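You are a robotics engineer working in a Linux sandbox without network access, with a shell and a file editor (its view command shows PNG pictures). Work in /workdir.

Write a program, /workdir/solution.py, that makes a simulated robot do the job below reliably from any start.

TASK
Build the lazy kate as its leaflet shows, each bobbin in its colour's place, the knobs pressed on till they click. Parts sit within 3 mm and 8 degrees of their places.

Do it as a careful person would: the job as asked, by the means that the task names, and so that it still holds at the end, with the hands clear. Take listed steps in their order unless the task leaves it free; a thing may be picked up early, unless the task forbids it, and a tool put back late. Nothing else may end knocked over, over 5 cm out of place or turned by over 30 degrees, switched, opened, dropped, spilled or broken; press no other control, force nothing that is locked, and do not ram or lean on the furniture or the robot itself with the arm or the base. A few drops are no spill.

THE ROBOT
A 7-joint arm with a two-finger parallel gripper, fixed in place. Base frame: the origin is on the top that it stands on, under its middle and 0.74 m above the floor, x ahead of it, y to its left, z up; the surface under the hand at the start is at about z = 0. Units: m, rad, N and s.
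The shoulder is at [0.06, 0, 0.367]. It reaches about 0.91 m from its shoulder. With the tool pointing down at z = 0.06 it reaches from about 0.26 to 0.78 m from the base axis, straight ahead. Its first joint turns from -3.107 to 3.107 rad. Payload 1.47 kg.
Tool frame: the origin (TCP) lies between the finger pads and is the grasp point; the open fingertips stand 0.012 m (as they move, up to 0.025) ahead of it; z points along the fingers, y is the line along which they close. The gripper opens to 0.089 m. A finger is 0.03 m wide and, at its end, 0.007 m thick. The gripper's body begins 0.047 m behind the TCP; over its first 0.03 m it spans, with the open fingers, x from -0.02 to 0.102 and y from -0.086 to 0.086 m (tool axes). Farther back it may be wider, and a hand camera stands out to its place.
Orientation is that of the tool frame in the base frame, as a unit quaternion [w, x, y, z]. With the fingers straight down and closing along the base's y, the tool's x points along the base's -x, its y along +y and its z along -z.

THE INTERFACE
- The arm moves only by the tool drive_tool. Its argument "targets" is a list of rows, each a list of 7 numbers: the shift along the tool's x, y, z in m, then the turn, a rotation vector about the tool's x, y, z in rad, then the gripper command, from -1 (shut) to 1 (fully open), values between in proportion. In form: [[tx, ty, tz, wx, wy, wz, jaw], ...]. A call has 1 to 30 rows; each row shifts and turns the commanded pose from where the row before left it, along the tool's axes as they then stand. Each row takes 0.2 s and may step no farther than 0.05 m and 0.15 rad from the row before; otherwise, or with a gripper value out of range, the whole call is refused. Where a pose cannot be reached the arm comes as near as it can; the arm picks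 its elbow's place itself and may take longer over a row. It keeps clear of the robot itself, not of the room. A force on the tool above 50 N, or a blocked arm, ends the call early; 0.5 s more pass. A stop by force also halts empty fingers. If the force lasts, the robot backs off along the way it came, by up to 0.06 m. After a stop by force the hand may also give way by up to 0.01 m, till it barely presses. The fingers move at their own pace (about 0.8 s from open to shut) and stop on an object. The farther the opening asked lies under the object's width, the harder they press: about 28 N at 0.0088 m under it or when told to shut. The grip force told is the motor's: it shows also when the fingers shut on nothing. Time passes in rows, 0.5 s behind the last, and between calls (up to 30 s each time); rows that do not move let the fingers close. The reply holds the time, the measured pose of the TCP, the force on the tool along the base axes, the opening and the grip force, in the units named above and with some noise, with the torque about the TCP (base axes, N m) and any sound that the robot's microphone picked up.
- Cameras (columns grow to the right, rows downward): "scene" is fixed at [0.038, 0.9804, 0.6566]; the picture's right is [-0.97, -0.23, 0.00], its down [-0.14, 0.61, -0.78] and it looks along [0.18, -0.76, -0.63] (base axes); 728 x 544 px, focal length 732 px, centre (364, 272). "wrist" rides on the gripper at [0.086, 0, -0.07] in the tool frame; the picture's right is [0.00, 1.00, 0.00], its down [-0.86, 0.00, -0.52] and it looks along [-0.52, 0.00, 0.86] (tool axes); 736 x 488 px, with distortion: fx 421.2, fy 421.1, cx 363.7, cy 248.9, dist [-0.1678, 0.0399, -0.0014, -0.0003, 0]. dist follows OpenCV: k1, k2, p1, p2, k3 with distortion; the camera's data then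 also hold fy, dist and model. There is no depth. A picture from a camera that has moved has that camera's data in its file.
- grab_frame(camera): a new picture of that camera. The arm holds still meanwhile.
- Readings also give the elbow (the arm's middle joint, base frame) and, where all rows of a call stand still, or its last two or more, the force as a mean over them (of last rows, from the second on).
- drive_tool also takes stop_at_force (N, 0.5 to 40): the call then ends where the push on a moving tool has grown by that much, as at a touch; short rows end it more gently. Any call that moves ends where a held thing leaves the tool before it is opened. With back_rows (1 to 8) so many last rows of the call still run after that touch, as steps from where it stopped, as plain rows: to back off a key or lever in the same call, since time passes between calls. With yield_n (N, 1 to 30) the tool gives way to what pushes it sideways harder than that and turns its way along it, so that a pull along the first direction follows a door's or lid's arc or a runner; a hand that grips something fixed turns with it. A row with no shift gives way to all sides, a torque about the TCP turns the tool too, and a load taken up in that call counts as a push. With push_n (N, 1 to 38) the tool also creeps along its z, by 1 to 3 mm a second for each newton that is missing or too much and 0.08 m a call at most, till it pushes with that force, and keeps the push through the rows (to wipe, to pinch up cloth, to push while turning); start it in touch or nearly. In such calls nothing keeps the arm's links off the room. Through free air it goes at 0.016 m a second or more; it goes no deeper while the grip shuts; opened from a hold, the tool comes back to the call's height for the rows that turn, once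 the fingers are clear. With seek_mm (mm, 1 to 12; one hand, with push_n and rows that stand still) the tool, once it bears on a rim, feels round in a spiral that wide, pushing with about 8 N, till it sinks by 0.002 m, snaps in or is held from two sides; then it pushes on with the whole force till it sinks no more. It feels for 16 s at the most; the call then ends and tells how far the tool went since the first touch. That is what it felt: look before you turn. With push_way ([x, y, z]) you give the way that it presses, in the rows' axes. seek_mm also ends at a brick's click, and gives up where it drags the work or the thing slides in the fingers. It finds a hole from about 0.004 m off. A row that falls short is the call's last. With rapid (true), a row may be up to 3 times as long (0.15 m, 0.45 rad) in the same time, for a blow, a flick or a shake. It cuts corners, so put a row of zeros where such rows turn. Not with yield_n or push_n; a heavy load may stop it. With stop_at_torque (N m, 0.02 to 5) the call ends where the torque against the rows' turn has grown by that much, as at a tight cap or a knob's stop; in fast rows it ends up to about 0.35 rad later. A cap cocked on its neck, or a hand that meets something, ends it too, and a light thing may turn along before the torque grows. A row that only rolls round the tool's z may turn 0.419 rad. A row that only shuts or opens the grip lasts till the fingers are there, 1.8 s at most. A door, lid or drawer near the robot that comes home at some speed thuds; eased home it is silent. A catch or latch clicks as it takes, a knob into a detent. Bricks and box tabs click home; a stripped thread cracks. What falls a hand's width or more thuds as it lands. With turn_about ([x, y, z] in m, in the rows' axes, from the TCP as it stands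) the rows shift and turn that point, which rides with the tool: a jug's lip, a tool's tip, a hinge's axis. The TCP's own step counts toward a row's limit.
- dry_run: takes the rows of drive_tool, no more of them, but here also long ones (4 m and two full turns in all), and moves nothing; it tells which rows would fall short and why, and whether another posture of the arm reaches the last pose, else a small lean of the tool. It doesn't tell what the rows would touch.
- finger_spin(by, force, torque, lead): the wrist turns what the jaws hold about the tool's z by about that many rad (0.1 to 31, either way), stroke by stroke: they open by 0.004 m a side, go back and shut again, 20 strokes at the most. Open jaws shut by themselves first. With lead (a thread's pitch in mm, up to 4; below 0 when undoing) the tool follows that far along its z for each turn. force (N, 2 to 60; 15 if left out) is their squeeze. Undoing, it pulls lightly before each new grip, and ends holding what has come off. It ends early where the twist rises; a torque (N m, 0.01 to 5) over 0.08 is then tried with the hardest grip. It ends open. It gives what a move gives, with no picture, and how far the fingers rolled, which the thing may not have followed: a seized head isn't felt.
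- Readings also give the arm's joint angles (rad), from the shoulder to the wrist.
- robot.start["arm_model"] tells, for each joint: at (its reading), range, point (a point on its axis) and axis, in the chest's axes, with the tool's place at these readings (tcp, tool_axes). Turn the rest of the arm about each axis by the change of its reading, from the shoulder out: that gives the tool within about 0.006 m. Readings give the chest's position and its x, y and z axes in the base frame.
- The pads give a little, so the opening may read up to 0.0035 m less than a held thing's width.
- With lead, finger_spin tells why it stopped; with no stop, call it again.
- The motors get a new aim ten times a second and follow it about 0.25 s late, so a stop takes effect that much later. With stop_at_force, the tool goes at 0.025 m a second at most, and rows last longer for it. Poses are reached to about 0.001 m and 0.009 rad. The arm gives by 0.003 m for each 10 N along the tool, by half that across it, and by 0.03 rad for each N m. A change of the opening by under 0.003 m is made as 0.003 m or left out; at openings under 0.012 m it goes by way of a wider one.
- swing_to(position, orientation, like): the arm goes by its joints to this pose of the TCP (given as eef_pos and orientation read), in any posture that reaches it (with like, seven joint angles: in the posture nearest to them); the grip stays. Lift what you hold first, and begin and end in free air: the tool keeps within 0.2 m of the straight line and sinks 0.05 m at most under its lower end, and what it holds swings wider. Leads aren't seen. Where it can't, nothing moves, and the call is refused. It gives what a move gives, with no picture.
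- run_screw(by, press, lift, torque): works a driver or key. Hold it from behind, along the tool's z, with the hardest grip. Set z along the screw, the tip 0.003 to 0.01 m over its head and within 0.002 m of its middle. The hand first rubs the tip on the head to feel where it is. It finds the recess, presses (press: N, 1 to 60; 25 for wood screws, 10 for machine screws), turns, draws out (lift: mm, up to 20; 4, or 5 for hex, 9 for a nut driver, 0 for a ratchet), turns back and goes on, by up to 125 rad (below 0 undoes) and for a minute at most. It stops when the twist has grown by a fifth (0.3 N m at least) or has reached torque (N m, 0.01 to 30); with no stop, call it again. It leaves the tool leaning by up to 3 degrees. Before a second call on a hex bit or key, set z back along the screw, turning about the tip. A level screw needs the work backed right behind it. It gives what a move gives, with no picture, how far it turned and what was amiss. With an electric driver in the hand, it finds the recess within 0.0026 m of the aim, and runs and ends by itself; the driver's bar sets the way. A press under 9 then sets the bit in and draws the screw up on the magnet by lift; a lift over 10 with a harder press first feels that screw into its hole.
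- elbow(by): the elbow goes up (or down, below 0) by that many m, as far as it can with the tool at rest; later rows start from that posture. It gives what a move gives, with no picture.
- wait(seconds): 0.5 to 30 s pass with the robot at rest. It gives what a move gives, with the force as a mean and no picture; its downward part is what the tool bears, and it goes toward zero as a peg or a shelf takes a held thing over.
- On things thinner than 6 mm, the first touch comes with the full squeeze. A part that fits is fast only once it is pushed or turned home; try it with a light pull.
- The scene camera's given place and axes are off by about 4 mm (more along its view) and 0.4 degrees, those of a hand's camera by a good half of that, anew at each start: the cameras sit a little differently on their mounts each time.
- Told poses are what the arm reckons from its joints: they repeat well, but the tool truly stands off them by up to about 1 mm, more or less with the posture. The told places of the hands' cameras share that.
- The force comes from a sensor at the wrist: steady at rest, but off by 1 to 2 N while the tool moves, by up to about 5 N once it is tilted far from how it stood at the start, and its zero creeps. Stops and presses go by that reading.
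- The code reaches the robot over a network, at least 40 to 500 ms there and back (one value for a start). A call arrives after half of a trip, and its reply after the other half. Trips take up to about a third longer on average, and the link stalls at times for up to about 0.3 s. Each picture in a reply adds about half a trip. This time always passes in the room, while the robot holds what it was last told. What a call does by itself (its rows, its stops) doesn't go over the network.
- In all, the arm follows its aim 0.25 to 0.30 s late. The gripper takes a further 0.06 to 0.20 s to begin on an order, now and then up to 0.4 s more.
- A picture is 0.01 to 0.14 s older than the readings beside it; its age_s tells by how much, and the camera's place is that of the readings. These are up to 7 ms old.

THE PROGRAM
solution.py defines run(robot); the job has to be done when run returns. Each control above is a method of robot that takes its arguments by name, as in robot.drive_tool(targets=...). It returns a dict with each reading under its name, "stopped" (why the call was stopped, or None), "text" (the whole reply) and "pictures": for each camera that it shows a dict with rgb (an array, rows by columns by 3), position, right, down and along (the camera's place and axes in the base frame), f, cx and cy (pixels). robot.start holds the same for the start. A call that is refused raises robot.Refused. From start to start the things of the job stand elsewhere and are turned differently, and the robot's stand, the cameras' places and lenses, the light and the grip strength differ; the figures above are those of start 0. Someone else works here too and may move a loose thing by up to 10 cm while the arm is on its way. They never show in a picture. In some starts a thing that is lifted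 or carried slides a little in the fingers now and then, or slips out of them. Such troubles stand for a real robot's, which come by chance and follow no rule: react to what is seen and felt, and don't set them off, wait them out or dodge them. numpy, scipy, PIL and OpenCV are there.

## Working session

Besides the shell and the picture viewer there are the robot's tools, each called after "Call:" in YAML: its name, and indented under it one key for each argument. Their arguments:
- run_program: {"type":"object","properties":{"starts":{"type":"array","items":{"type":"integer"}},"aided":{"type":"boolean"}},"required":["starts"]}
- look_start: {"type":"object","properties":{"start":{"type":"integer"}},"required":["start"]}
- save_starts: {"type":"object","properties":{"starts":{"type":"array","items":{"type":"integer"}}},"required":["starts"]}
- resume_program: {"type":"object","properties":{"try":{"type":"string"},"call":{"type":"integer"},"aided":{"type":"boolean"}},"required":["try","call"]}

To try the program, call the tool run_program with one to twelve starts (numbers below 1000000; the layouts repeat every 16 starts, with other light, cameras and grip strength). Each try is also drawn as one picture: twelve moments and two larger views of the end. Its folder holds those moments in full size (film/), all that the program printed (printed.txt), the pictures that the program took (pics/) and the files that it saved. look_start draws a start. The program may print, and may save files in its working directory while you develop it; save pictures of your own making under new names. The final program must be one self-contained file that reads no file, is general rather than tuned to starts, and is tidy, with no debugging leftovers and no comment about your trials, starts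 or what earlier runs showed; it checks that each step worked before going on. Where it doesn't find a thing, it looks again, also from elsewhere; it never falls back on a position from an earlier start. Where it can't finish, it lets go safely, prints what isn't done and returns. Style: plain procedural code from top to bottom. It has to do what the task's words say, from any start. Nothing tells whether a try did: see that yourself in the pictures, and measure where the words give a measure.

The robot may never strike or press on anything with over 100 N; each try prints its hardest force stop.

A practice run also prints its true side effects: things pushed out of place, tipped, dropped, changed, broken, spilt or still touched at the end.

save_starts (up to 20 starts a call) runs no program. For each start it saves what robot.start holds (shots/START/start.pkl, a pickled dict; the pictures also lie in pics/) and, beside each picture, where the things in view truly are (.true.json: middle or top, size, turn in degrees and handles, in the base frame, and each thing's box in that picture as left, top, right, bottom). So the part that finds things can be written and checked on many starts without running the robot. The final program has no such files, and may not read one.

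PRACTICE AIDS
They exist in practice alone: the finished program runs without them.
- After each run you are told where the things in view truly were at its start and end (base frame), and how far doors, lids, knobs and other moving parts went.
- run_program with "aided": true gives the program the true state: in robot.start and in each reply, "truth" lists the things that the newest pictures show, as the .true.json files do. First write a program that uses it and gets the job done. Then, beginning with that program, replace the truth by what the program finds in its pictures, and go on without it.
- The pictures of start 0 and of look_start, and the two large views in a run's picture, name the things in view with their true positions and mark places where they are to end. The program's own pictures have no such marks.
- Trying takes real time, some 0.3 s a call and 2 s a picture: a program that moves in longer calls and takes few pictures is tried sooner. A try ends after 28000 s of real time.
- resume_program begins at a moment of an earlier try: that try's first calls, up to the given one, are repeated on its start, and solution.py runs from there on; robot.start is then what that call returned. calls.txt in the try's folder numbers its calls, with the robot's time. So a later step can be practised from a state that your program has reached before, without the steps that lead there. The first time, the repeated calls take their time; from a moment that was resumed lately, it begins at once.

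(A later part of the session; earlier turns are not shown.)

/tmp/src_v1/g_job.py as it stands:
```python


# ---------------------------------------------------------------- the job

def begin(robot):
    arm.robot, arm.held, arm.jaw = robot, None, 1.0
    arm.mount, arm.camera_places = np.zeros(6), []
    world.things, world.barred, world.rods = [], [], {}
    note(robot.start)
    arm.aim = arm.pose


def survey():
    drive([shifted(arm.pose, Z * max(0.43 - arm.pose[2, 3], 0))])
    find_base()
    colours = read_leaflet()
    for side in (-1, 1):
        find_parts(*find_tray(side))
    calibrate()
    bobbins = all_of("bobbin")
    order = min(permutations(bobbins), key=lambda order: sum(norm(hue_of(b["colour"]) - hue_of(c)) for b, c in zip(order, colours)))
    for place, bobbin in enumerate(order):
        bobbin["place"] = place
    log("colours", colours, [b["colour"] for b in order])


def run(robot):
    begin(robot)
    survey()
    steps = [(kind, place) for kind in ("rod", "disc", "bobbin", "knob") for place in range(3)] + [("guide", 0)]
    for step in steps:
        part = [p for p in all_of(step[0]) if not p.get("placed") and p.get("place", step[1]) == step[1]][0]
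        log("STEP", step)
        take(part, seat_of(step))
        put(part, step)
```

```bash
cd /workdir && cat src/e_plan.py src/f_handle.py
```

```text
# ---------------------------------------------------------------- choosing a grip

# Grips, the best first: the height on the part's axis that the pads take, how far behind the fingertips that lies,
# and the hand's turn about the part. Across the guide's ring the pads have to stay below it.
GRIPS = {"rod": [(0.12, 0.02, 0), (0.09, 0.003, 0), (0.067, 0.004, 0), (0.05, 0.004, 0)],
         "disc": [(0.007, 0.0055, 0), (0.007, 0.003, 0)],
         "bobbin": [(0.09, 0.018, 0), (0.06, 0.014, 0)],
         "knob": [(0.018, 0.015, 0), (0.018, 0.01, 0), (0.018, 0.005, 0), (0.012, 0.005, 0), (0.007, 0.005, 0)],
         "guide": [(0.079, 0.018, 90), (0.08, 0.016, 0), (0.09, 0.008, 0), (0.07, 0.005, 90), (0.07, 0.005, 0)]}
TILTS = (0, -5, 5, -10, 10, -15, 15, -20, 20, -30, 30, -38, 38, -45, 45, -52, 52, -60, 60, -90, 90, -120, 120, -128, 128, -142, 142)
ASIDES = (0, -0.006, 0.006, -0.011, 0.011)       # how far from the pads' middle the part may sit
# How far short of its seat a part may be let go, to slide the rest: the palm cannot follow a disc down its rod.
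SHORT = {"rod": (0,), "disc": (0.066,), "bobbin": (0,), "knob": (0,), "guide": (0, 0.006, 0.012)}
RELEASE_GAP = 0.004


def hold_for(kind, height, depth, spin, tilt, aside):
    """The part's pose in the tool's frame for a grip."""
    axes = hand_axes(spin * DEG, tilt * DEG)
    return inv(frame(Z * height - axes @ [aside, 0, fingertip(WIDTH[kind]) - depth], axes))


def spins_of(kind):
    """The turns about its own axis that make no difference to a part."""
    return [standing(0, 0, 0, angle * DEG) for angle in range(0, 360, 180 if kind == "guide" else 15)]


def pose_cost(part, pose, hold, gap):
    """How awkward it is to bring the hand, opened by the gap, straight down to a part in this pose and up again."""
    tool, width = pose @ inv(hold), WIDTH[part["kind"]]
    if tool[2, 2] > -0.48 or any(norm(tool - barred) < 0.05 for barred in world.barred):
        return np.inf
    closing, points = carry(tool, pads_skin(width, gap)), carry(tool, hand_skin(width + 2 * gap))
    if any((low[:, 2] - ground(low)).min() < 0.0008 for low in (closing, points[points[:, 2] < max(BASE_TOP, points[:, 2].min()) + 0.001])):
        return np.inf
    cost = max(strain(shifted(tool, Z * rise)) for rise in (0, 0.03, 0.06))
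    if cost == np.inf:
        return cost
    solids = surroundings(part, world.base if ground(tool[None, :3, 3]) == BASE_TOP else None) + COLUMNS
    own, room = solids_of([dict(part, pose=pose)]), 2 * clearance(closing, solids, 0.0055)
    for rise in (0, 0.015, 0.04, 0.08):
        room = min(clearance(points + Z * rise, solids, room), 6 * clearance(points + Z * rise, own, 0.002))
        if room < 0.002:
            return np.inf
    return cost + ((0.011 - room) / 0.0045) ** 2


def plan_placing(part, hold, seat, shorts):
    """The best way to bring a part, held so, to a seat: cost, the part's pose there and how far short it stops."""
    options = [(pose_cost(part, shifted(seat @ spin, Z * short), hold, RELEASE_GAP) + rank / 2, seat @ spin, short)
               for spin, (rank, short) in product(spins_of(part["kind"]), enumerate(shorts))]
    return min(options, key=first)


def plan_grip(part, goals, shorts=(0,)):
    """The best way to take a part and bring it to one of the goals, each given with a cost of its own.

    Gives the whole cost, the hold, the fingers' gap and the goal.
    """
    kind, best = part["kind"], (np.inf, None, None, None)
    options = [(rank / 2 + abs(tilt) / 8 + abs(aside) * 120, (*grip, tilt, aside))
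               for (rank, grip), tilt, aside in product(enumerate(GRIPS[kind]), TILTS, ASIDES)]
    for cost, grip in sorted(options):
        if goals and cost + goals[0][0] + 0.3 < best[0]:
            hold = hold_for(kind, *grip)
            taking = min(((pose_cost(part, part["pose"], hold @ spin, gap) + extra, hold @ spin, gap)
                          for spin in spins_of(kind) for gap, extra in ((0.009, 0), (0.004, 0.6))), key=first)
            for extra, goal in goals:
                total = cost + taking[0] + extra
                if total < best[0]:
                    best = min(best, (total + plan_placing(part, hold, goal, shorts)[0], *taking[1:], goal), key=first)
    return best


def open_places(part):
    """Places on the trays' floors, the most open and the handiest first."""
    solids = surroundings(part)
    places = [carry(tray["pose"], [x, y, TRAY_FLOOR]) for tray in all_of("tray")
              for x, y in product(np.linspace(-0.06, 0.06, 4), np.linspace(-0.075, 0.075, 5))]
    return sorted(places, key=lambda place: abs(norm(place[:2] - SHOULDER) - 0.42) / 8 - clearance(place[None], solids, 0.07))


def free_spots(part):
    """Poses in the open from where a part can be taken well, with their costs: standing, or else lying."""
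    kind, solids, spots = part["kind"], surroundings(part), []
    for (rank, place), rest, yaw in product(enumerate(open_places(part)[:8]), RESTS[kind], (180, -125, 125)):
        spot = standing(*place, azimuth_of(place) + yaw * DEG) @ resting_poses(kind, rest, 1)[0]
        lying, upright = 60 < rest[1] < 120, rest[1] == 0 and (yaw == 180 or kind == "guide")
        if (lying or upright) and clearance(skin(posed(SHAPES[kind], spot)), solids) > 0.008:
            spots.append((rank / 4 + 8 * lying, spot))
    return sorted(spots, key=first)


# ---------------------------------------------------------------- handling

def measure_hold(shots):
    """Measure how the part sits in the fingers: as it was taken, unless it has plainly slid or swivelled since."""
    kind, pads = arm.held["kind"], frame([0, 0, fingertip(arm.opening) - 0.012])
    views = [dict(shot, told=inv(shot["tool"]) @ shot["told"], load=[]) for shot in shots]
    holds, shifts = [arm.taken], level_grid(0.004, 0.0005) * [1, 0.5, 0]
    for angles, play in (([0], (0.001, 0.0004, 0.0005, 0.004, 0.008, 0)), (range(-20, 21), (0.002, 0.0004, 0.002, 0.004, 0.02, 0))):
        tries = [pads @ frame(axes=turn(Y * angle * DEG)) @ inv(pads) @ holds[-1] for angle in angles]
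        scores = np.array([match(kind, hold, views, shifts) - 4 * norm(shifts, axis=1) - abs(angle) / 200
                           for hold, angle in zip(tries, angles)])
        row, column = np.unravel_index(scores.argmax(), scores.shape)
        holds.append(fit(kind, shifted(tries[row], shifts[column]), views, play, pads, reaches=(3, 2, 2)))
        shifts = level_grid(0.014, 0.001)[:, [0, 2, 1]]
    kept, slid = holds[1:]
    log("hold", *[f"{match(kind, hold, views)[0]:.2f} {np.round((hold - arm.taken)[:3, 3] * 1000, 1)} "
                  f"{turn_vector(hold[:3, :3] @ arm.taken[:3, :3].T)[1] / DEG:.1f}" for hold in (kept, slid)])
    arm.hold = slid if match(kind, slid, views)[0] > match(kind, kept, views)[0] + 0.08 else kept


def hover_over(tool, part):
    """The tool pose raised till the fingertips are clear above the part."""
    top = skin(solids_of([part]))[:, 2].max()
    return shifted(tool, Z * (top + 0.022 - carry(tool, hand_skin(WIDTH[part["kind"]]))[:, 2].min()))


def lower(depth, pace, touch):
    """Go straight down by the depth. Tells whether that went without a touch."""
    return drive([shifted(arm.aim, -Z * depth)], pace, touch=touch)


def take(part, hold, gap):
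    """Pick a part up with the given hold, after a last look at it."""
    kind = part["kind"]
    order_jaws(WIDTH[kind] + 2 * gap)
    travel(hover_over(part["pose"] @ inv(hold), part))
    pose = locate(part, [snap()])
    if pose is None:
        world.barred.append(part["pose"] @ inv(hold))
        raise Trouble(f"a {kind} is not where it was")
    part["pose"], tool = pose, pose @ inv(hold)
    drive([hover_over(tool, part)])
    if not drive([tool], 0.005, touch=6) and norm(arm.pose[:3, 3] - tool[:3, 3]) > 0.002:
        world.barred.append(tool)
        raise Trouble(f"the hand met something on its way to a {kind}")
    settle(tool, Z * fingertip(WIDTH[kind]))
    hold = inv(arm.pose) @ pose
    arm.hold = arm.taken = shifted(hold, -Y * hold[1, 3])
    set_jaws(0)
    if abs(arm.opening - WIDTH[kind]) > 0.007:
        set_jaws(WIDTH[kind] + 2 * gap)
        raise Trouble(f"the fingers missed a {kind}")
    arm.held = part
    part.pop("dropped", None)
    drive([shifted(arm.aim, Z * 0.035)], 0.01)


def let_go(pose):
    """Open the fingers a little, leaving the part in this pose, and lift them clear of it."""
    part, arm.held = arm.held, None
    top = dict(part, pose=arm.pose @ arm.hold)
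    part["pose"] = pose
    set_jaws(WIDTH[part["kind"]] + 2 * RELEASE_GAP)
    drive([hover_over(arm.aim, top)], 0.015)


def set_down(spot):
    """Stand or lay the held part on a free spot."""
    _, pose, _ = plan_placing(arm.held, arm.hold, spot, (0,))
    travel(shifted(pose, Z * 0.035) @ inv(arm.hold))
    if lower(0.02, 0.005, 4):
        lower(0.03, 0.002, 2)
    let_go(pose)


def unload():
    """Lower whatever is in the fingers, as it is, onto the most open place, and leave it there."""
    part, place = arm.held, open_places(arm.held)[0]
    over = from_polar([azimuth_of(place), norm(place[:2] - SHOULDER), 0.2, *to_polar(arm.aim)[3:]])
    foot = carry(over, arm.hold[:3, 3])
    travel(shifted(over, (place - foot) * [1, 1, 0]))
    lower(0.19, 0.004, 3)
    if part:
        part["pose"], arm.held = standing(*place, yaw_of(arm.pose @ arm.hold)), None
    set_jaws(arm.opening + 0.016)
    drive([shifted(arm.aim, Z * 0.12)], 0.015)


def touch_top(part, way=np.zeros(3)):
    """Bring the shut fingertips down on the middle of a part's top, with room to go this way from there."""
    top = np.r_[middle_of(part)[:2], skin(solids_of([part]))[:, 2].max()]
    solids, options = surroundings(part) + COLUMNS, []
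    for heading, tilt in product(range(0, 360, 15), (0, -8, 8, -16, 16)):
        axes = hand_axes(heading * DEG, tilt * DEG)
        tool = frame(top - axes @ Z * fingertip(0), axes)
        room = min(clearance(carry(tool, hand_skin(0)) + shift, solids, 0.01) for shift in (Z * 0.001, way))
        options.append((strain(tool) + abs(tilt) / 4 - 800 * room, tool))
    order_jaws(0)
    travel(shifted(min(options, key=first)[1], Z * 0.02))
    if lower(0.035, 0.003, 3):
        raise Trouble(f"a {part['kind']} was not felt in its place")


def press(part, forces):
    """Press on a part's top, harder each time, till it clicks."""
    touch_top(part)
    for force in forces:
        if not arm.clicked:
            lower(0.028, 0.001, force)
            log("pressed", force, arm.clicked, (carry(arm.pose, Z * fingertip(0)) - part["pose"][:3, 3]) * 1000, arm.force)
    drive([shifted(arm.aim, Z * 0.03)], 0.01)


def draw_out(part):
    """Slide a part that cannot be gripped where it lies into the open, with the fingertips on its top."""
    points, solids = skin(solids_of([part]), 0.004), surroundings(part)
    way = max((turn(Z * angle * DEG) @ X * 0.03 for angle in range(0, 360, 15)),
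              key=lambda way: sum(clearance(points + way * share + Z * 0.001, solids, 0.02) for share in (0.2, 0.6, 1)))
    touch_top(part, way)
    drive([shifted(arm.aim, way)], 0.003, push_n=5)
    drive([shifted(arm.aim, Z * 0.05)], 0.01)
    part["pose"] = shifted(part["pose"], way)


# ---------------------------------------------------------------- putting parts in their places

RIM_GIVE = 0.0008     # how far a foot that misses seems to sink into the rim


def next_probe(misses):
    """The most promising offset from where the mate seems to be, given the offsets that missed it."""
    offsets = level_grid(0.006, 0.00025)
    belief = (1 + (norm(offsets, axis=1) / 0.0011) ** 2) ** -2
    for miss in misses:
        belief *= 1 - 0.9 * np.exp(-(norm(offsets - miss, axis=1) / 0.0008) ** 4)
    return offsets[cv2.GaussianBlur(belief.reshape(2 * [int(len(belief) ** 0.5)]), (0, 0), 1.5).argmax()]


def feel_in(entry, bite, tries):
    """Lower the held part's foot through the entry pose by the bite, trying round about where it meets the rim."""
    misses, above = [], 0.02
    for _ in range(tries):
        log("  aim", next_probe(misses) * 1000)
        settle(shifted(entry, next_probe(misses) + Z * above) @ inv(arm.hold), arm.hold[:3, 3])
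        through = lower(above + bite, 0.002, 3)
        offset = (arm.pose @ arm.hold)[:3, 3] - entry[:3, 3]
        log("probe", through, offset * 1000)
        if through or offset[2] < -0.7 * bite:
            return True
        misses.append(offset * [1, 1, 0])
        above = 0.004
        drive([shifted(arm.aim, Z * (above - min(offset[2], 0)))])
        if abs(offset[2] + RIM_GIVE) > 0.002:
            ray = arm.hold[:3, 3] - CAMERA_PLACE
            arm.hold = shifted(arm.hold, -ray * (offset[2] + RIM_GIVE) / min(arm.pose[2, :3] @ ray, -0.5 * norm(ray)))
            misses = []
    return False


def seat_of(step):
    kind, place = step
    return world.base["pose"] @ frame([*(SOCKET if kind == "guide" else HOLES[place]), SEAT_HEIGHT[kind]])


def aim_at(step):
    """Bring the held part over its place and measure both. Gives its seat, its entry and how far short it stops."""
    kind, place = step
    cost, pose, short = plan_placing(arm.held, arm.hold, seat_of(step), SHORT[kind])
    if cost == np.inf:
        raise Trouble(f"a {kind} cannot be brought to its place in this grip")
    spin = inv(seat_of(step)) @ pose
    rise = (BASE_TOP if kind in HOLDERS else SEAT_HEIGHT["rod"] + HEIGHT["rod"]) - SEAT_HEIGHT[kind]
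    tool, shots = shifted(pose, Z * (rise + 0.025)) @ inv(arm.hold), []
    for side in (-1, 1):
        travel(shifted(tool, (tool[:3, :3] @ [-0.025, side * 0.05, 0]) * [1, 1, 0]))
        shots.append(snap())
    measure_hold(shots)
    base = locate(world.base, shots, level_grid(0.004, 0.001), (0.002, 0.002, 0, 0, 0, 0.01))
    if base is None:
        follow(world.base)
    else:
        move_along(world.base, base)
    seat = seat_of(step) @ spin
    entry = shifted(seat, Z * rise)
    if kind not in HOLDERS:
        rod = locate(world.built["rod", place], shots, np.zeros((1, 3)), (0.0005, 0.0005, 0.0005, 0.02, 0.02, 0))
        if rod is not None:
            entry[:2, 3] = carry(rod, Z * HEIGHT["rod"])[:2]
    return seat, entry, short


def put(step):
    """Put the held part in its place. It is let go only when it is felt to have gone in."""
    part, (kind, place) = arm.held, step
    for tries in (4, 10, 14):
        seat, entry, short = aim_at(step)
        travel(shifted(entry, Z * 0.024) @ inv(arm.hold))
        if feel_in(entry, min(entry[2, 3] - seat[2, 3] - (short or 0.003), 0.018), tries):
            rest = (arm.pose @ arm.hold)[2, 3] - seat[2, 3] - (short or -0.012)
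            if rest > 0.001:
                lower(rest, 0.004, 7)
            above = (arm.pose @ arm.hold)[2, 3] - seat[2, 3]
            log("down", ((arm.pose @ arm.hold)[:3, 3] - seat[:3, 3]) * 1000)
            if above < short + 0.008:
                let_go(seat)
                world.built[step] = part
                if kind == "disc":
                    drive([hover_over(arm.aim, world.built["rod", place])], 0.015)
                return
        drive([shifted(entry, Z * 0.024) @ inv(arm.hold)], 0.01)
    raise Trouble(f"a {kind} did not go in")
```

```bash
cd /workdir && cat src/g_job.py src/d_stray.py
```

```text
# ---------------------------------------------------------------- the job

STEPS = [(kind, place) for kind in ("rod", "disc", "bobbin", "knob") for place in range(3)] + [("guide", 0)]
PLACE_NAMES = ("left", "middle", "right")
UP_AND_DOWN, SEAT_PLAY = np.outer(np.arange(-3, 16), Z) / 1000, (0.0005, 0.0005, 0.003, 0, 0, 0)
SEATED = 0.0022      # the most that a part may be seen to stand above its seat


def begin(robot):
    arm.robot, arm.held, arm.jaw, arm.clicked, arm.camera_places = robot, None, 1.0, False, []
    world.things, world.barred, world.last_seen = [], [], {}
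    world.surveyed, world.built, world.done = False, {}, set()
    note(robot.start)
    arm.aim = arm.pose
    arm.model = {name: np.array(values) for name, values in robot.start["arm_model"].items()}
    arm.model.update(tool=arm.pose, point=arm.model["point"] + robot.start["chest position"])


def survey():
    """Find the base, the leaflet, the trays and the parts."""
    drive([shifted(arm.aim, Z * max(0.44 - arm.aim[2, 3], 0))])
    world.things, arm.mount = [], np.zeros(6)
    find_base()
    world.colours = read_leaflet()
    for side in (-1, 1):
        tray, shots = find_tray(side)
        find_holders(tray, shots)
        for kind in ("bobbin", "disc", "knob"):
            find_parts(kind, shots, tray["pose"][:3, 3])
    for tray in all_of("tray"):
        if is_missing("rod") or is_missing("guide"):
            find_holders(tray, look_round(carry(tray["pose"], Z * 0.04), MIDDLING, (-100, -35, 35, 100), 10, 0.22))
    calibrate()
    world.surveyed = True


def loose(kind):
    return [part for part in all_of(kind) if not any(part is other for other in [arm.held, *world.built.values()])]


def verify(part, shots):
    """Measure a loose part anew, or strike it out if it is gone."""
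    pose = sight(part, shots)
    if pose is None:
        forget(part)
    else:
        part["pose"] = pose


def review(step):
    """After a mishap: get the hand clear and empty, and look what has moved."""
    rise_clear()
    if arm.jaw == -1 and arm.opening > 0.003 and not (arm.held and step[0] == "rod"):
        unload()
    for part in loose(step[0]):
        if "dropped" in part and norm((part["dropped"] - seat_of(step))[:2, 3]) < 0.006:
            part["pose"], world.built[step] = seat_of(step), part
    shots = [shot for support in [world.base] + all_of("tray") for shot in follow(support)]
    for kind in PARTS:
        for part in loose(kind):
            verify(part, [shot for shot in shots if norm((shot["told"] - part["pose"])[:2, 3]) < 0.4])


def choose(step):
    """The part for a step: of the bobbins the one of the place's colour, of the others the one most in the open."""
    kind, place = step
    for wanted in PARTS:
        hunt(wanted)
    if kind == "bobbin":
        hues = [hue_of(colour) for colour in world.colours[place:]]
        return min(permutations(loose(kind)),
                   key=lambda order: sum(norm(hue_of(part["colour"]) - hue) for part, hue in zip(order, hues)))[0]
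    return min(loose(kind), key=lambda part: plan_direct(part, step)[0])


def plan_direct(part, step):
    """The plan for bringing a part to its place in one grip. Only a rod, which cannot stand, goes there from lying."""
    goals = [(0, seat_of(step))] if part["pose"][2, 2] > 0.7 or part["kind"] == "rod" else []
    return plan_grip(part, goals, SHORT[part["kind"]])


def fetch(step):
    """Take the part for a step. One that lies badly for it is first stood up, laid anew or drawn into the open."""
    for _ in range(6):
        part = choose(step)
        cost, hold, gap, _ = plan_direct(part, step)
        log("plan", cost)
        if hold is not None:
            return take(part, hold, gap)
        cost, hold, gap, spot = plan_grip(part, free_spots(part))
        log("stage", cost)
        if hold is None:
            draw_out(part)
        else:
            take(part, hold, gap)
            set_down(spot)
        verify(part, [snap()])
    raise Trouble(f"no grip on a {step[0]} was found")


def height_in_place(step, shots):
    """How far above its seat the step's part is seen to stand."""
    part = world.built[step]
    pose = sight(part, shots, UP_AND_DOWN, SEAT_PLAY)
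    if pose is None:
        del world.built[step]
        world.done.discard(step)
        forget(part)
        raise Trouble(f"a {step[0]} is not in its place")
    return pose[2, 3] - part["pose"][2, 3]


def do_step(step):
    """Put a part in its place, see that it is there, and press it home if it needs that."""
    kind = step[0]
    if step not in world.built:
        if not arm.held:
            fetch(step)
        arm.clicked = False
        put(step)
    height = height_in_place(step, [snap()])
    if kind == "knob" and not arm.clicked:
        press(world.built[step], (20, 30, 40))
        if not arm.clicked:
            raise Trouble("a knob did not click")
    elif kind != "knob" and height > SEATED:
        if kind in HOLDERS:
            press(world.built[step], (12,))
        if height_in_place(step, []) > SEATED:
            raise Trouble(f"a {kind} did not go all the way down")
    world.done.add(step)


def inspect():
    """Look at the finished kate from two sides."""
    shots = look_round(carry(world.base["pose"], Z * 0.08), MIDDLING, (-50, 50), -15, 0.25)
    for step in STEPS:
        if step[0] in ("bobbin", "knob", "guide"):
            height_in_place(step, shots)


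def run(robot):
    begin(robot)
    step, troubles = STEPS[0], []
    while not troubles or troubles.count(troubles[-1]) < 4 and len(troubles) < 20:
        try:
            if world.surveyed:
                review(step)
            else:
                survey()
            for step in STEPS:
                if step not in world.done:
                    log("STEP", step)
                    do_step(step)
            inspect()
            break
        except Trouble as trouble:
            print(f"Trouble: {trouble}.")
            log("TROUBLE", trouble)
            troubles.append((step, str(trouble)))
    with suppress(Trouble):
        if arm.held:
            rise_clear()
            unload()
    with suppress(Trouble):
        rise_clear()
    undone = [kind if kind == "guide" else f"{PLACE_NAMES[place]} {kind}" for kind, place in STEPS if (kind, place) not in world.done]
    print(f"Not done: {', '.join(undone)}." if undone else "The lazy kate is built.")


# ---------------------------------------------------------------- finding things anew

# How a loose part can rest: the height of its middle, its axis's angle from upright and its roll about that axis.
RESTS = {"rod": [(0.0066, 93, 0)], "disc": [(0.004, 0, 0), (0.013, 25, 0)], "bobbin": [(0.05, 0, 0), (0.029, 90, 0)],
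         "knob": [(0.0125, 0, 0), (0.012, 90, 0), (0.011, 180, 0)],
         "guide": [(0.058, 0, 0), (0.008, 90, 90), (0.01, 88, 0)]}
NEARBY, LEVEL_PLAY = level_grid(0.012, 0.001), (0.003, 0.003, 0, 0, 0, 0.015)


def resting_poses(kind, rest, count):
    """A part resting so above the origin, turned in count ways if that makes a difference."""
    height, pitch, roll = rest
    pose = frame(Z * height, turn(Y * pitch * DEG) @ turn(Z * roll * DEG)) @ frame(-Z * HEIGHT[kind] / 2)
    count = count if pitch % 180 else 16 if kind == "guide" else 1
    return [standing(0, 0, 0, yaw) @ pose for yaw in np.linspace(0, 2 * np.pi, count, endpoint=False)]


def blocking(thing):
    """The solids that may hide a thing."""
    return solids_of(other for other in world.things if other is not thing and other is not arm.held
                     and norm(other["pose"][:3, 3] - thing["pose"][:3, 3]) < 0.25)


def locate(thing, shots, shifts=NEARBY, play=LEVEL_PLAY):
    """A thing's pose, measured anew near where it is believed to be; None if it is not seen there."""
    kind, others = thing["kind"], blocking(thing)
    pose = shifted(thing["pose"], shifts[match(kind, thing["pose"], shots, shifts, others).argmax()])
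    pose = fit(kind, pose, shots, play, frame(pose[:3, 3]), others)
    score = match(kind, pose, shots, others=others)[0]
    log("locate", kind, score, (pose - thing["pose"])[:3, 3] * 1000)
    return pose if score > GOOD_MATCH[kind] else None


def sight(part, shots, shifts=NEARBY, play=LEVEL_PLAY):
    """Like locate, but with a closer look from several sides before the part is taken to be gone."""
    pose = locate(part, shots, shifts, play) if shots else None
    if pose is None:
        pose = locate(part, look_round(middle_of(part), NEAR, (-60, 10, 80)), shifts, play)
    return pose


def move_along(support, pose):
    """Give the base or a tray a new pose, and take along what stands on it."""
    back, half = inv(support["pose"]), SUPPORTS[support["kind"]][0]
    for thing in world.things:
        if np.all(np.abs((back @ thing["pose"])[:2, 3]) < half):
            thing["pose"] = pose @ back @ thing["pose"]


def follow(support):
    """Measure the base or a tray anew, searching for it if it has been moved. Gives the pictures of it."""
    kind, top = support["kind"], BASE_TOP if support is world.base else TRAY_RIM
    for _ in range(2):
        shots = look_round(carry(support["pose"], Z * 0.04), MIDDLING, (-70, 0, 70), 0, 0.22)
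        pose = locate(support, shots, level_grid(0.004, 0.001))
        if pose is not None:
            move_along(support, pose)
            return shots
        shots += look_round(support["pose"][:3, 3], FAR, (-50, 50), -10, HIGH)
        found = scan_flat(kind, top, shots, yaw_of(support["pose"]) + np.arange(-87, 90, 3) * DEG, 4)
        pose = best_fit(kind, [pose for _, pose in found if norm((pose - support["pose"])[:3, 3]) < 0.16], shots)
        if pose is not None:
            move_along(support, pose)
    raise Trouble(f"the {kind} was not found again")


def unexplained(shot):
    """The picture without the edges of the fingers and of the things that are known."""
    eye, keep = camera_of(shot)[:3, 3], cv2.erode(shot["clear"], np.ones((7, 7), np.uint8))
    solids = [solid for thing in world.things for solid in posed(SHAPES[thing["kind"]], thing["pose"])]
    for solid in solids:
        points, ways = edge_points(dict(solid, edges="top foot sides" if solid["half"][2] else "top"), eye)
        shown = ~hidden(points, eye, solids) & ((points - eye) @ shot["told"][:3, 2] > 0.05)
        ways *= max(solid["half"].max() / 22, 0.0013)
        strokes = np.stack([project(shot, points - ways), project(shot, points + ways)], axis=1)
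        cv2.polylines(keep, np.rint(strokes[shown]).astype(np.int32), False, 0, 4)
    return dict(shot, edges=shot["edges"] * keep)


def lean(kind, pose, shots, eye):
    """Refine a pose that looks right from the eye, letting the part lie higher and lean on something."""
    random = np.random.default_rng(0)
    for scale in (1, 0.6, 0.35, 0.2):
        middle = middle_of(dict(kind=kind, pose=pose))
        ray = (eye - middle) / (eye - middle)[2]
        shifts = scale * random.normal(size=(300, 5)) @ np.vstack([0.002 * np.eye(3), 0.015 * ray, 0.005 * pose[:3, 2]])
        turns = scale * random.normal(size=(50, 3)) * (0.17, 0.17, 0.07)
        shifts[0] = turns[0] = 0
        tries = [swivelled(pose, middle, vector) for vector in turns]
        scores = np.array([match(kind, tried, shots, shifts) for tried in tries])
        row, column = np.unravel_index(scores.argmax(), scores.shape)
        pose = shifted(tries[row], shifts[column])
    return fit(kind, pose, shots, (0.002, 0.002, 0.002, 0.05, 0.05, 0.05), frame(middle), reaches=(3, 2))


def strays(kind, shots, centre, reach, step, count):
    """Scores and poses, the best first, of an unknown part that stands, lies or leans near the centre."""
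    shots, found = [unexplained(shot) for shot in shots], []
    for rest, shot in product(RESTS[kind], shots):
        poses = resting_poses(kind, rest, max(int(2.4 * HEIGHT[kind] / step), 12))
        for pose in search(kind, poses, [shot], centre, reach, step, count):
            middle = middle_of(dict(kind=kind, pose=pose))
            flat = fit(kind, pose, shots, LEVEL_PLAY, frame(middle), reaches=(3, 2))
            leaning = lean(kind, pose, shots, camera_of(shot)[:3, 3])
            middle = middle_of(dict(kind=kind, pose=leaning))
            reverse = fit(kind, swivelled(leaning, middle, leaning[:3, 0] * np.pi), shots, LEVEL_PLAY, frame(middle), reaches=(3, 2))
            for handicap, pose in ((0, flat), (0.05, leaning), (0.06, reverse)):
                if not is_taken(kind, pose) and (pose[2, 2] > -0.3 or kind == "knob"):
                    found.append((match(kind, pose, shots, others=blocking(dict(pose=pose)))[0] - handicap, pose))
    return sorted(found, key=lambda entry: -entry[0])


def hunt(kind):
    """Look for the missing parts of a kind: where one was last seen, then farther and farther from there."""
    start = world.last_seen.get(kind, world.base["pose"][:3, 3]) * [1, 1, 0]
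    centres = [np.r_[SHOULDER, 0] + turn(Z * azimuth * DEG) @ X * radius
               for radius, step in ((0.3, 50), (0.56, 28)) for azimuth in range(-100, 101, step)]
    for centre in [start] + sorted(centres, key=lambda centre: norm(centre - start)):
        if not is_missing(kind):
            return
        examined = []
        for score, rough in strays(kind, look_round(centre, FAR, (-60, 10, 80), 0, 0.22), centre, 0.22, 0.003, 2):
            place = middle_of(dict(kind=kind, pose=rough))
            if is_missing(kind) and score > 0.35 and len(examined) < 4 and all(norm(place - other) > 0.025 for other in examined):
                examined.append(place)
                shots = look_round(place, NEAR + HEIGHT[kind] / 3, (-70, 0, 70))
                found = strays(kind, shots, place, 0.02, 0.0016, 1)
                log("stray", kind, score, place * 1000, [f"{s:.2f}/{np.arccos(min(p[2, 2], 1)) / DEG:.0f}" for s, p in found[:6]])
                if found and found[0][0] > STRAY_MATCH[kind]:
                    add_part(kind, found[0][1], shots)
    if is_missing(kind):
        raise Trouble(f"a {kind} was not found")


STRAY_MATCH = {"bobbin": 0.42, "disc": 0.5, "knob": 0.5, "rod": 0.45, "guide": 0.42}
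```

```bash
cd /workdir && cat src/c_vision.py src/d_find.py; cat dev/build.py; ls dev runs; cat dev/t25.py dev/t10.py
```

```text
# ---------------------------------------------------------------- pictures

def make_shot(picture, pose, opening):
    """A picture of the hand camera with all that is needed to measure in it."""
    u, _, vt = np.linalg.svd(np.array([picture["right"], picture["down"], picture["along"]], float).T)
    told = frame(picture["position"], u @ vt)
    arm.camera_places.append(inv(pose) @ told)
    places = np.array(arm.camera_places)
    on_tool = frame(np.median(places[:, :3, 3], axis=0), Rotation.from_matrix(places[:, :3, :3]).mean().as_matrix())
    image = cv2.GaussianBlur(picture["rgb"].astype(np.float32), (0, 0), 0.6)
    shot = dict(image=image, told=told, tool=told @ inv(on_tool), dist=np.array(picture["dist"], float),
                focus=np.array([picture["f"], picture["fy"]]), centre=np.array([picture["cx"], picture["cy"]]))
    shot["load"] = solids_of([dict(arm.held, pose=shot["tool"] @ arm.hold)]) if arm.held else []
    shot["clear"] = np.ones(image.shape[:2], np.uint8)
    for solid in posed(fingers(opening), shot["tool"]):
        corners = project(shot, skin([solid], 0.02))
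        cv2.fillConvexPoly(shot["clear"], cv2.convexHull(corners.astype(np.int32)), 0)
    shot["clear"] = cv2.erode(shot["clear"], np.ones((5, 5), np.uint8), borderValue=0)
    shot["edges"] = edge_field(image) * shot["clear"]
    return shot


def snap():
    picture = arm.robot.grab_frame(camera="wrist")["pictures"]["wrist"]
    return make_shot(picture, arm.pose, arm.opening)


def edge_field(image):
    """Per pixel a complex number: its angle twice that of the edge's normal, its size near 1 on a clear edge."""
    logs = np.log(image + 25)
    slope = cv2.Sobel(logs, cv2.CV_32F, 1, 0) + 1j * cv2.Sobel(logs, cv2.CV_32F, 0, 1)
    square, power = (slope ** 2).sum(2), (np.abs(slope) ** 2).sum(2)
    real, imag, power = (cv2.GaussianBlur(part.astype(np.float32), (0, 0), 0.8) for part in (square.real, square.imag, power))
    return (real + 1j * imag) / (power + 0.06)


def camera_of(shot, mount=None):
    """The camera's true frame: the told one, corrected by how the camera sits on its mount."""
    mount = arm.mount if mount is None else mount
    return shot["told"] @ frame(mount[:3], turn(mount[3:]))


def project(shot, points, mount=None):
    local = carry(inv(camera_of(shot, mount)), points)
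    depth = np.maximum(local[..., 2], 1e-3)
    x, y = np.clip(local[..., 0] / depth, -1.6, 1.6), np.clip(local[..., 1] / depth, -1.6, 1.6)
    k1, k2, p1, p2, k3 = shot["dist"]
    r2 = x * x + y * y
    gain = 1 + r2 * (k1 + r2 * (k2 + r2 * k3))
    bent = np.stack([x * gain + 2 * p1 * x * y + p2 * (r2 + 2 * x * x),
                     y * gain + 2 * p2 * x * y + p1 * (r2 + 2 * y * y)], -1)
    return bent * shot["focus"] + shot["centre"]


def nearest(layer, pixels):
    """A layer's values at the pixels; beyond the picture, those of its border."""
    columns = np.clip((pixels[..., 0] + 0.5).astype(int), 0, layer.shape[1] - 1)
    rows = np.clip((pixels[..., 1] + 0.5).astype(int), 0, layer.shape[0] - 1)
    return layer[rows, columns]


def sample(image, pixels):
    pixels = pixels.astype(np.float32)
    return cv2.remap(image, pixels[..., 0], pixels[..., 1], cv2.INTER_CUBIC, borderMode=cv2.BORDER_REPLICATE)


def outline(kind, pose, shot, others=()):
    """The points of a thing's outline that face the camera, and their normals in the picture."""
    solids, eye = posed(SHAPES[kind], pose), camera_of(shot)[:3, 3]
    points, ways = (np.vstack(parts) for parts in zip(*[edge_points(solid, eye) for solid in solids]))
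    shown = ~hidden(points, eye, solids + list(others) + shot["load"])
    points, ways = points[shown], ways[shown]
    along = project(shot, points + 1e-4 * ways) - project(shot, points)
    return points, along[:, ::-1] * [-1, 1] / np.maximum(norm(along, axis=1), 1e-9)[:, None]


def find_edges(shot, pixels, normals, reach):
    """Where the strongest step of colour lies along each normal, and how strong it is."""
    steps = np.arange(-reach - 1, reach + 1.01, 0.5)
    line = pixels[:, None] + steps[:, None] * normals[:, None]
    across = (normals[:, ::-1] * [-1, 1])[:, None]
    profile = sum(sample(shot["image"], line + offset * across) for offset in (-0.8, 0, 0.8)) / 3
    slope, steps = norm(profile[:, 2:] - profile[:, :-2], axis=2), steps[1:-1]
    rows = np.arange(len(pixels))
    best = np.argmax((slope * np.exp(-0.5 * (steps / reach) ** 2))[:, 1:-1], axis=1) + 1
    before, peak, after = slope[rows, best - 1], slope[rows, best], slope[rows, best + 1]
    offset = steps[best] + 0.25 * np.clip((before - after) / np.minimum(before - 2 * peak + after, -1e-6), -1, 1)
    return pixels + offset[:, None] * normals, peak * (peak >= np.maximum(before, after))


def fit(kind, pose, shots, play, about=None, others=(), reaches=(5, 3, 2, 2), mount_play=(0,) * 6):
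    """Refine a pose till the thing's outline lies on the pictures' edges.

    play gives how far it may be off along and round the axes of the frame about (0: not at all), and
    mount_play the same for the camera on its mount, which is then corrected too.
    """
    about = pose if about is None else about
    play = np.r_[play, mount_play].astype(float)
    free, first_mount = np.flatnonzero(play), arm.mount

    def unpack(values):
        change = np.zeros(12)
        change[free] = values * play[free]
        return about @ frame(change[:3], turn(change[3:6])) @ inv(about) @ pose, first_mount + change[6:]

    def misfit(values, seen, softness):
        moved, mount = unpack(values)
        errors = [values]
        for shot, local, edges, normals, weights in seen:
            off = ((project(shot, carry(moved, local), mount) - edges) * normals).sum(1) / softness
            errors.append(weights * softness * np.sign(off) * np.sqrt(np.log1p(off ** 2)))
        return np.concatenate(errors)

    values = np.zeros(len(free))
    for reach in reaches:
        moved, arm.mount = unpack(values)
        seen = []
        for shot in shots:
            points, normals = outline(kind, moved, shot, others)
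            shown = nearest(shot["clear"], project(shot, points)) > 0
            if shown.any():
                edges, strength = find_edges(shot, project(shot, points[shown]), normals[shown], reach)
                seen.append((shot, carry(inv(moved), points[shown]), edges, normals[shown], np.clip((strength - 3) / 15, 0, 1)))
        values = least_squares(misfit, values, args=(seen, reach / 4), diff_step=None, max_nfev=15).x
    moved, arm.mount = unpack(values)
    return moved


def match(kind, pose, shots, shifts=np.zeros((1, 3)), others=()):
    """For each shift of the pose: how well the thing's outline agrees with the pictures' edges, up to 1."""
    total, count, wanted = np.zeros(len(shifts)), np.zeros(len(shifts)), 0
    for shot in shots:
        points, normals = outline(kind, pose, shot, others)
        pixels = project(shot, points + shifts[:, None])
        total += (nearest(shot["edges"], pixels) * (normals[:, 0] - 1j * normals[:, 1]) ** 2).real.sum(1)
        count += nearest(shot["clear"], pixels).sum(1)
        wanted = max(wanted, len(points))
    return total / np.maximum(count, max(0.6 * wanted, 20))


def level_grid(reach, step):
    ticks = np.arange(-int(reach / step), int(reach / step) + 1) * step
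    return np.array([[x, y, 0.0] for x in ticks for y in ticks])


def scan_flat(kind, height, shots, yaws, count):
    """The best places, anywhere on the table, of a large thing's flat outline at a known height."""
    cell, corner, size = 0.002, np.array([-0.25, -0.7]), (800, 640)
    rows, columns = np.indices(size)
    ground = np.dstack([corner[0] + cell * columns, corner[1] + cell * rows, np.full(size, height)])
    field, seen = np.zeros(size, complex), np.zeros(size)
    for shot in shots:
        pixels = project(shot, ground)
        clear = cv2.erode(nearest(shot["clear"], pixels), np.ones((5, 5), np.uint8))
        field += edge_field(np.maximum(sample(shot["image"], pixels), 0)) * clear
        seen += clear
    field /= np.maximum(seen, 1)
    best, best_yaw, half = np.full(size, -1.0), np.zeros(size), 90
    for yaw in yaws:
        pattern = np.zeros((2 * half + 1, 2 * half + 1), complex)
        solids = [solid for solid in posed(SHAPES[kind], standing(0, 0, 0, yaw)) if solid["edges"]]
        for solid in solids:
            points, ways = edge_points(solid, Z)
            at = np.rint(points[:, :2] / cell).astype(int) + half
            np.add.at(pattern, (at[:, 1], at[:, 0]), -(ways[:, 0] + 1j * ways[:, 1]) ** 2 / len(points) / len(solids))
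        score = sum(cv2.filter2D(part(field).astype(np.float32), -1, part(pattern).astype(np.float32),
                                 borderType=cv2.BORDER_CONSTANT) for part in (np.real, np.imag))
        best_yaw[score > best] = yaw
        best = np.maximum(best, score)
    found = []
    for _ in range(count):
        row, column = np.unravel_index(best.argmax(), size)
        found.append((best[row, column], standing(*ground[row, column, :2], 0, best_yaw[row, column])))
        best[np.hypot(rows - row, columns - column) * cell < 0.1] = -1
    return found


# ---------------------------------------------------------------- looking

SIGHT = turn(Y * 6 * DEG) @ CAMERA_LOOK      # a ray that passes well clear of the fingers
FAR, MIDDLING, NEAR = 0.44, 0.33, 0.2        # distances from which things are found and measured
FLAT_PLAY = (0.01, 0.01, 0, 0, 0, 0.1)
MOUNT_PLAY = (0.004, 0.004, 0.004, 0.006, 0.006, 0.006)
GOOD_MATCH = {"base": 0.6, "tray": 0.68, "leaflet": 0.8, "bobbin": 0.5, "disc": 0.6, "knob": 0.6, "rod": 0.42,
              "guide": 0.4, "filled rack": 0.36, "filled holder": 0.36}


def look_at(point, distance, twist=0, tilt=0, lowest=0.0):
    """Take a picture of a point from the place nearest to the wanted one that is free and within reach."""
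    points, solids = load_skin(arm.opening), surroundings(arm.held) + COLUMNS
    changes = product(range(-120, 121, 20), range(-50, 51, 10), (0, 0.04, 0.08, 0.14, 0.2))
    for more_twist, more_tilt, farther in sorted(changes, key=lambda c: abs(c[0]) / 2 + abs(c[1]) + 400 * c[2]):
        axes = hand_axes(azimuth_of(point) + np.pi - (twist + more_twist) * DEG, (tilt + more_tilt) * DEG)
        eye = point - axes @ SIGHT * (distance + farther)
        pose = frame(eye - axes @ CAMERA_PLACE, axes)
        if (pose[2, 3] > lowest and to_polar(pose)[1] > 0.2 and strain(pose) < 1.8 and is_free(pose, points, solids, 0.025)
                and not hidden(point[None], eye, PLATE + COLUMNS)[0]):
            with suppress(Trouble):
                travel(pose)
            break
    return snap()


def look_round(point, distance, twists, tilt=0, lowest=0.0):
    """Pictures of a point from several sides, the nearest side first."""
    twists = twists if to_polar(arm.aim)[3] < 0 else twists[::-1]
    return [look_at(point, distance, twist, tilt, lowest) for twist in twists]


def sweep(radius, azimuths):
    """Pictures of the table from high above, on an arc round the robot."""
    shots = []
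    for azimuth in np.array(azimuths) * DEG:
        place = SHOULDER + radius * np.array([np.cos(azimuth), np.sin(azimuth)])
        with suppress(Trouble):
            travel(frame([*place, 0.45], hand_axes(azimuth + np.pi, -15 * DEG)))
        shots.append(snap())
    return shots


def search(kind, poses, shots, centre, reach, step, count):
    """The best places within reach of the centre for a thing in one of the poses, resting on what is there."""
    tile, found = 21 * step, []
    screens = solids_of(all_of("leaflet")) + PLATE + COLUMNS
    for corner in level_grid(reach + tile / 2, tile):
        places = level_grid(tile / 2, step) + corner + [centre[0], centre[1], 0]
        places[:, 2] = ground(places)
        places = places[~np.all([hidden(places + Z * 0.01, camera_of(shot)[:3, 3], screens) for shot in shots], axis=0)]
        for pose in poses if len(places) and norm(corner) < reach + tile / 2 else ():
            scores = match(kind, shifted(pose, places.mean(0)), shots, places - places.mean(0))
            for _ in range(2):
                best = scores.argmax()
                found.append((scores[best], shifted(pose, places[best]), places[best]))
                scores[norm(places - places[best], axis=1) < 0.015] = -1
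    kept = []
    for _, pose, place in sorted(found, key=lambda entry: -entry[0]):
        if len(kept) < count and all(norm(place - other) > max(0.012, HEIGHT.get(kind, 0) / 4) for _, other in kept):
            kept.append((pose, place))
    return [pose for pose, _ in kept]


def best_fit(kind, poses, shots, reaches=(10, 6, 3, 2)):
    """Of some rough places of a large thing the one that fits best, refined; None if none fits well."""
    poses = [fit(kind, pose, shots, FLAT_PLAY, reaches=reaches) for pose in poses]
    scores = [match(kind, pose, shots)[0] for pose in poses]
    return poses[np.argmax(scores)] if max(scores, default=0) > GOOD_MATCH[kind] else None


def middle_of(thing):
    return carry(thing["pose"], Z * HEIGHT[thing["kind"]] / 2)


def is_taken(kind, pose):
    """Whether a part in this pose would be inside the table, a known thing or the robot."""
    axis = carry(pose, np.linspace(0.2, 0.8, 7)[:, None] * Z * HEIGHT[kind])
    return np.any(axis[:, 2] < ground(axis)) or clearance(axis, surroundings() + COLUMNS) < 0.001


def colour_at(points, shots, solids=()):
    """The middle colour of those points that the pictures show; None if they show too few."""
    colours = [np.zeros((0, 3))]
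    for shot in shots:
        pixels = project(shot, points)
        shown = (nearest(shot["clear"], pixels) > 0) & ~hidden(points, camera_of(shot)[:3, 3], solids)
        colours.append(nearest(shot["image"], pixels[shown]))
    colours = np.vstack(colours)
    return np.median(colours, axis=0) if len(colours) >= 12 else None


def hue_of(colour):
    return colour / colour.sum()


def yarn_colour(pose, shots):
    angles, heights = np.meshgrid(np.linspace(0, 2 * np.pi, 24, endpoint=False), np.linspace(0.025, 0.07, 6))
    points = np.column_stack([0.027 * np.cos(angles.ravel()), 0.027 * np.sin(angles.ravel()), heights.ravel()])
    return colour_at(carry(pose, points), shots, posed(SHAPES["bobbin"], pose) + solids_of(all_of("bobbin")))


# ---------------------------------------------------------------- the survey

def find_base():
    """Find the base from high above, and learn from it how the camera sits on its mount."""
    for radius, azimuths in ((0.42, (55, 20, -15, -50)), (0.55, (-75, -45, -15, 15, 45, 75)), (0.39, (100, 60, 0, -60, -100))):
        shots = sweep(radius, azimuths)
        score, pose = scan_flat("base", BASE_TOP, shots, np.arange(0, 360, 3) * DEG, 1)[0]
        if score > 0.33:
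            world.base_shots = look_round(carry(pose, Z * BASE_TOP), FAR, (-80, 0, 80), -10, HIGH)
            poses = [fit("base", pose @ standing(0, 0, 0, yaw), world.base_shots, FLAT_PLAY, reaches=(10, 6, 3))
                     for yaw in (0, np.pi)]
            pose = max(poses, key=lambda pose: match("base", pose, world.base_shots)[0])
            pose = fit("base", pose, world.base_shots + shots, FLAT_PLAY, reaches=(8, 5, 3, 2), mount_play=MOUNT_PLAY)
            if match("base", pose, world.base_shots)[0] > GOOD_MATCH["base"]:
                world.base, world.overview = add_thing("base", pose), shots
                return
            arm.mount = np.zeros(6)
    raise Trouble("the base was not found")


def read_leaflet():
    """Find the leaflet and read the bobbins' colours, left to right, in its picture of the finished kate."""
    base = world.base["pose"]
    centre, shots = carry(base, [0, 0.19, 0.05]), list(world.base_shots)
    for reach, spread, twist in ((0.1, 24, 0), (0.2, 45, 40), (0.45, 90, -40)):
        shots.append(look_at(centre, FAR, twist, -45, HIGH))
        poses = [standing(0, 0, 0, yaw_of(base) + angle * DEG) for angle in range(-spread, spread + 1, 3)]
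        views = shots + world.overview * (twist != 0)
        pose = best_fit("leaflet", search("leaflet", poses, views, centre, reach, 0.005, 3), views)
        if pose is not None:
            colours = [colour_at(carry(pose @ SHEET, level_grid(0.003, 0.001) + [x, y, 0]), views)
                       for x, y in LEAFLET_BOBBINS]
            if all(colour is not None for colour in colours):
                add_thing("leaflet", pose)
                return colours
            centre = carry(pose @ SHEET, [*LEAFLET_BOBBINS[1], 0])
    raise Trouble("the leaflet was not found")


def find_tray(side):
    """Find the tray beside one end of the base, and give it with pictures of it from several sides."""
    shots = []
    for x, y in ((0.32, 0), (0.45, 0.1), (0.4, -0.15)):
        shots += look_round(carry(world.base["pose"], [side * x, y, 0]), FAR, (-40, 40), -20, HIGH)
        poses = [pose for _, pose in scan_flat("tray", TRAY_RIM, shots, np.arange(0, 180, 3) * DEG, 3)
                 if all(norm(pose[:3, 3] - tray["pose"][:3, 3]) > 0.2 for tray in all_of("tray"))]
        pose = best_fit("tray", poses, shots, (6, 4, 2))
        if pose is not None:
            return add_thing("tray", pose), shots + look_round(carry(pose, Z * 0.04), MIDDLING, (-70, 0, 70), 0, 0.22)
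    raise Trouble("a tray was not found")


def find_holders(tray, shots):
    """Add the rack with the rods or the holder with the guide, if it stands in this tray."""
    poses = [standing(0, 0, 0, yaw_of(tray["pose"]) + yaw) for yaw in (0, np.pi / 2)]
    for kind, holder in HOLDERS.items():
        if not all_of(kind):
            whole = "filled " + holder
            pose = best_fit(whole, search(whole, poses, shots, tray["pose"][:3, 3], 0.13, 0.002, 3), shots, (3, 2))
            if pose is not None:
                add_thing(holder, pose)
                for slot in SLOTS[holder]:
                    add_thing(kind, pose @ slot)


def add_part(kind, pose, shots):
    colour = yarn_colour(pose, shots) if kind == "bobbin" else 0
    if colour is not None:
        add_thing(kind, pose)["colour"] = colour


def find_parts(kind, shots, centre):
    """Add the parts of a kind that are still wanted and that the pictures show standing round the centre."""
    found = []
    for pose in search(kind, [np.eye(4)], shots, centre, 0.25, 0.002, 8) if is_missing(kind) else ():
        if not is_taken(kind, pose):
            pose = fit(kind, pose, shots, (0.003, 0.003, 0, 0, 0, 0), reaches=(3, 2))
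            found.append((match(kind, pose, shots, others=solids_of(all_of("bobbin")))[0], pose))
    log("candidates", kind, [f"{score:.2f}" for score, _ in found])
    for score, pose in sorted(found, key=lambda entry: -entry[0]):
        if score > GOOD_MATCH[kind] and is_missing(kind) and not is_taken(kind, pose):
            add_part(kind, pose, shots)


def calibrate():
    """Learn more exactly, from close views of the base, how the camera sits on its mount."""
    top = carry(world.base["pose"], [0, 0, BASE_TOP])
    shots = look_round(top, NEAR, (-110, -55, 0, 55, 110)) + [look_at(top, NEAR, 20, -25)]
    world.base["pose"] = fit("base", world.base["pose"], shots + world.base_shots, FLAT_PLAY,
                             reaches=(8, 5, 3, 2, 2), mount_play=MOUNT_PLAY)
    if match("base", world.base["pose"], shots)[0] < GOOD_MATCH["base"]:
        raise Trouble("the base is not where it was")
import glob,sys
src=''.join(open(f).read() for f in sorted(glob.glob('/workdir/src/*.py')))
open('/workdir/dev/core.py','w').write(src)
extra=''.join(open(f'/workdir/dev/{n}.py').read() for n in sys.argv[1:])
open('/workdir/solution.py','w').write(src+extra)
dev:
a.png
b.png
build.py
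c.png
cam.py
core.py
debug.py
dropper.py
drops.py
ed.py
exp_head.py
gather.py
holds.py
lib0.py
m_scene0.png
m_scene1.png
m_scene2.png
m_scene3.png
m_wrist0.png
m_wrist1.png
m_wrist2.png
m_wrist3.png
mont.py
mount0.npy
moved.py
o016.png
o019.png
off.py
reach.py
t1.py
t10.py
t11.py
t12.py
t13.py
t14.py
t15.py
t16.py
t17.py
t18.py
t2.py
t20.py
t21.py
t22.py
t23.py
t24.py
t25.py
t3.py
t4.py
t5.py
t6.py
t7.py
t8.py
t9.py
tile.py
vis0.py

runs:
002_start1
003_start0
004_start0
005_start0
006_start0
007_start0
007_start13
007_start2
007_start7
008_start17
008_start19
008_start20
008_start21
008_start22
008_start24
008_start25
008_start26
008_start27
008_start28
008_start30
008_start31
009_start5
010_start0
011_start0
011_start13
011_start5
011_start7
012_start0
012_start13
012_start5
012_start7
013_start32
013_start33
013_start34
013_start35
013_start36
013_start38
013_start40
013_start41
014_start33
014_start34
014_start35
014_start40
from off import *
core.log=lambda *a:None
kind=sys.argv[1]; rng=np.random.default_rng(int(sys.argv[2]))
def desc(part,hold,goal,shorts):
    tool=part['pose']@inv(hold); c2,g2,short=plan_placing(part,hold,goal,shorts); t2=g2@inv(hold)
    ang=lambda t:np.degrees(np.arccos(min(1,-t[2,2])))*(1 if t[2,0]<0 else -1)
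    return f"h{(inv(hold)@[0,0,fingertip(WIDTH[kind])-.005,1])[2]*1000:.0f} pick{ang(tool):.0f} put{ang(t2):.0f}"
for n in range(int(sys.argv[3])):
    s=int(rng.integers(16)); true_world(s); world.built={}; part=all_of(kind)[0]; step=(kind,0 if kind=='guide' else int(rng.integers(3)))
    for k in ('rod','disc','bobbin','knob'):
        for i,p in enumerate(all_of(k)):
            if STEPS.index((k,i))<STEPS.index(step) and p is not part: p['pose']=seat_of((k,i))
    home=part['pose'][:3,3]*[1,1,0]
    while True:
        u=rng.random(); place=home*u+(1-u)*seat_of(step)[:3,3]*[1,1,0]+rng.normal(size=3)*[.08,.08,0]; place[2]=ground(place[None])[0]
        rests=[r for r in RESTS[kind] if r[1]>60]; rest=rests[rng.integers(len(rests))]
        pose=standing(*place,rng.random()*6.28)@resting_poses(kind,rest,1)[0]
        if clearance(skin(posed(SHAPES[kind],pose))+Z*.001,surroundings(part))>0.0005 and np.ptp(ground(skin(posed(SHAPES[kind],pose))))==0 and clearance(skin(posed(SHAPES[kind],pose)),PLATE+COLUMNS)>.01: break
    part['pose']=pose; t=time.process_time(); out=[]
    for _ in range(4):
        cost,hold,gap,goal=plan_direct(part,step)
        if hold is not None: out.append(f'direct {cost:.1f} '+desc(part,hold,goal,SHORT[kind])); break
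        cost,hold,gap,spot=plan_grip(part,free_spots(part)); L=hold is not None and spot[2,2]<.5
        if hold is None:
            points, solids = skin(solids_of([part]), 0.004), surroundings(part)
            way = max((turn(Z * angle * DEG) @ X * 0.03 for angle in range(0, 360, 15)), key=lambda way: sum(clearance(points + way * share + Z * 0.001, solids, 0.02) for share in (0.2, 0.6, 1)))
            out.append('DRAG'); part['pose']=shifted(part['pose'],way)
        else:
            out.append(f"{'lay' if L else 'stand'} {cost:.1f} "+desc(part,hold,spot,(0,))); part['pose']=spot
    print(kind,s,rest[1],f'r{norm(place[:2]-SHOULDER):.2f} z{place[2]:.3f} yaw{wrapped(np.arctan2(pose[1,2],pose[0,2])-azimuth_of(place))/DEG:.0f}',' > '.join(out),f'{time.process_time()-t:.0f}s',flush=True)
from off import *
for s in map(int,sys.argv[1:]):
    true_world(s); B=world.base['pose']; out=[]; t=time.process_time()
    for kind,z in (('rod',.012),('disc',.042),('bobbin',.05),('knob',.154),('guide',.012)):
        for part,xy in zip(all_of(kind),HOLES if kind!='guide' else [SOCKET]):
            goal=B@frame([*xy,z]); c,hold,gap=plan_grip(part,goal)
            if hold is None: out.append(f'{kind}:NONE')
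            else:
                tool=part['pose']@inv(hold); c2,g2,short=plan_placing(part,hold,goal,SHORT[kind]); t2=g2@inv(hold)
                out.append(f"{kind[0]}:{c:.1f}"+(f"(t{np.degrees(np.arctan2(-hold[0,2],-hold[2,2])):.0f},tip{(carry(inv(hold),[0,0,fingertip(WIDTH[kind])]))[2]*1000:.0f},tw{to_polar(tool)[3]/DEG:.0f},{to_polar(t2)[3]/DEG:.0f},g{gap*1000:.0f}"+(f",ring{abs(hold[1,0]):.0f},s{short*1000:.0f})" if kind=='guide' else ')') if c>2.8 or kind=='guide' else ''))
            part['pose']=goal
    print(s,f'{time.process_time()-t:.0f}s',' '.join(out),flush=True)
```

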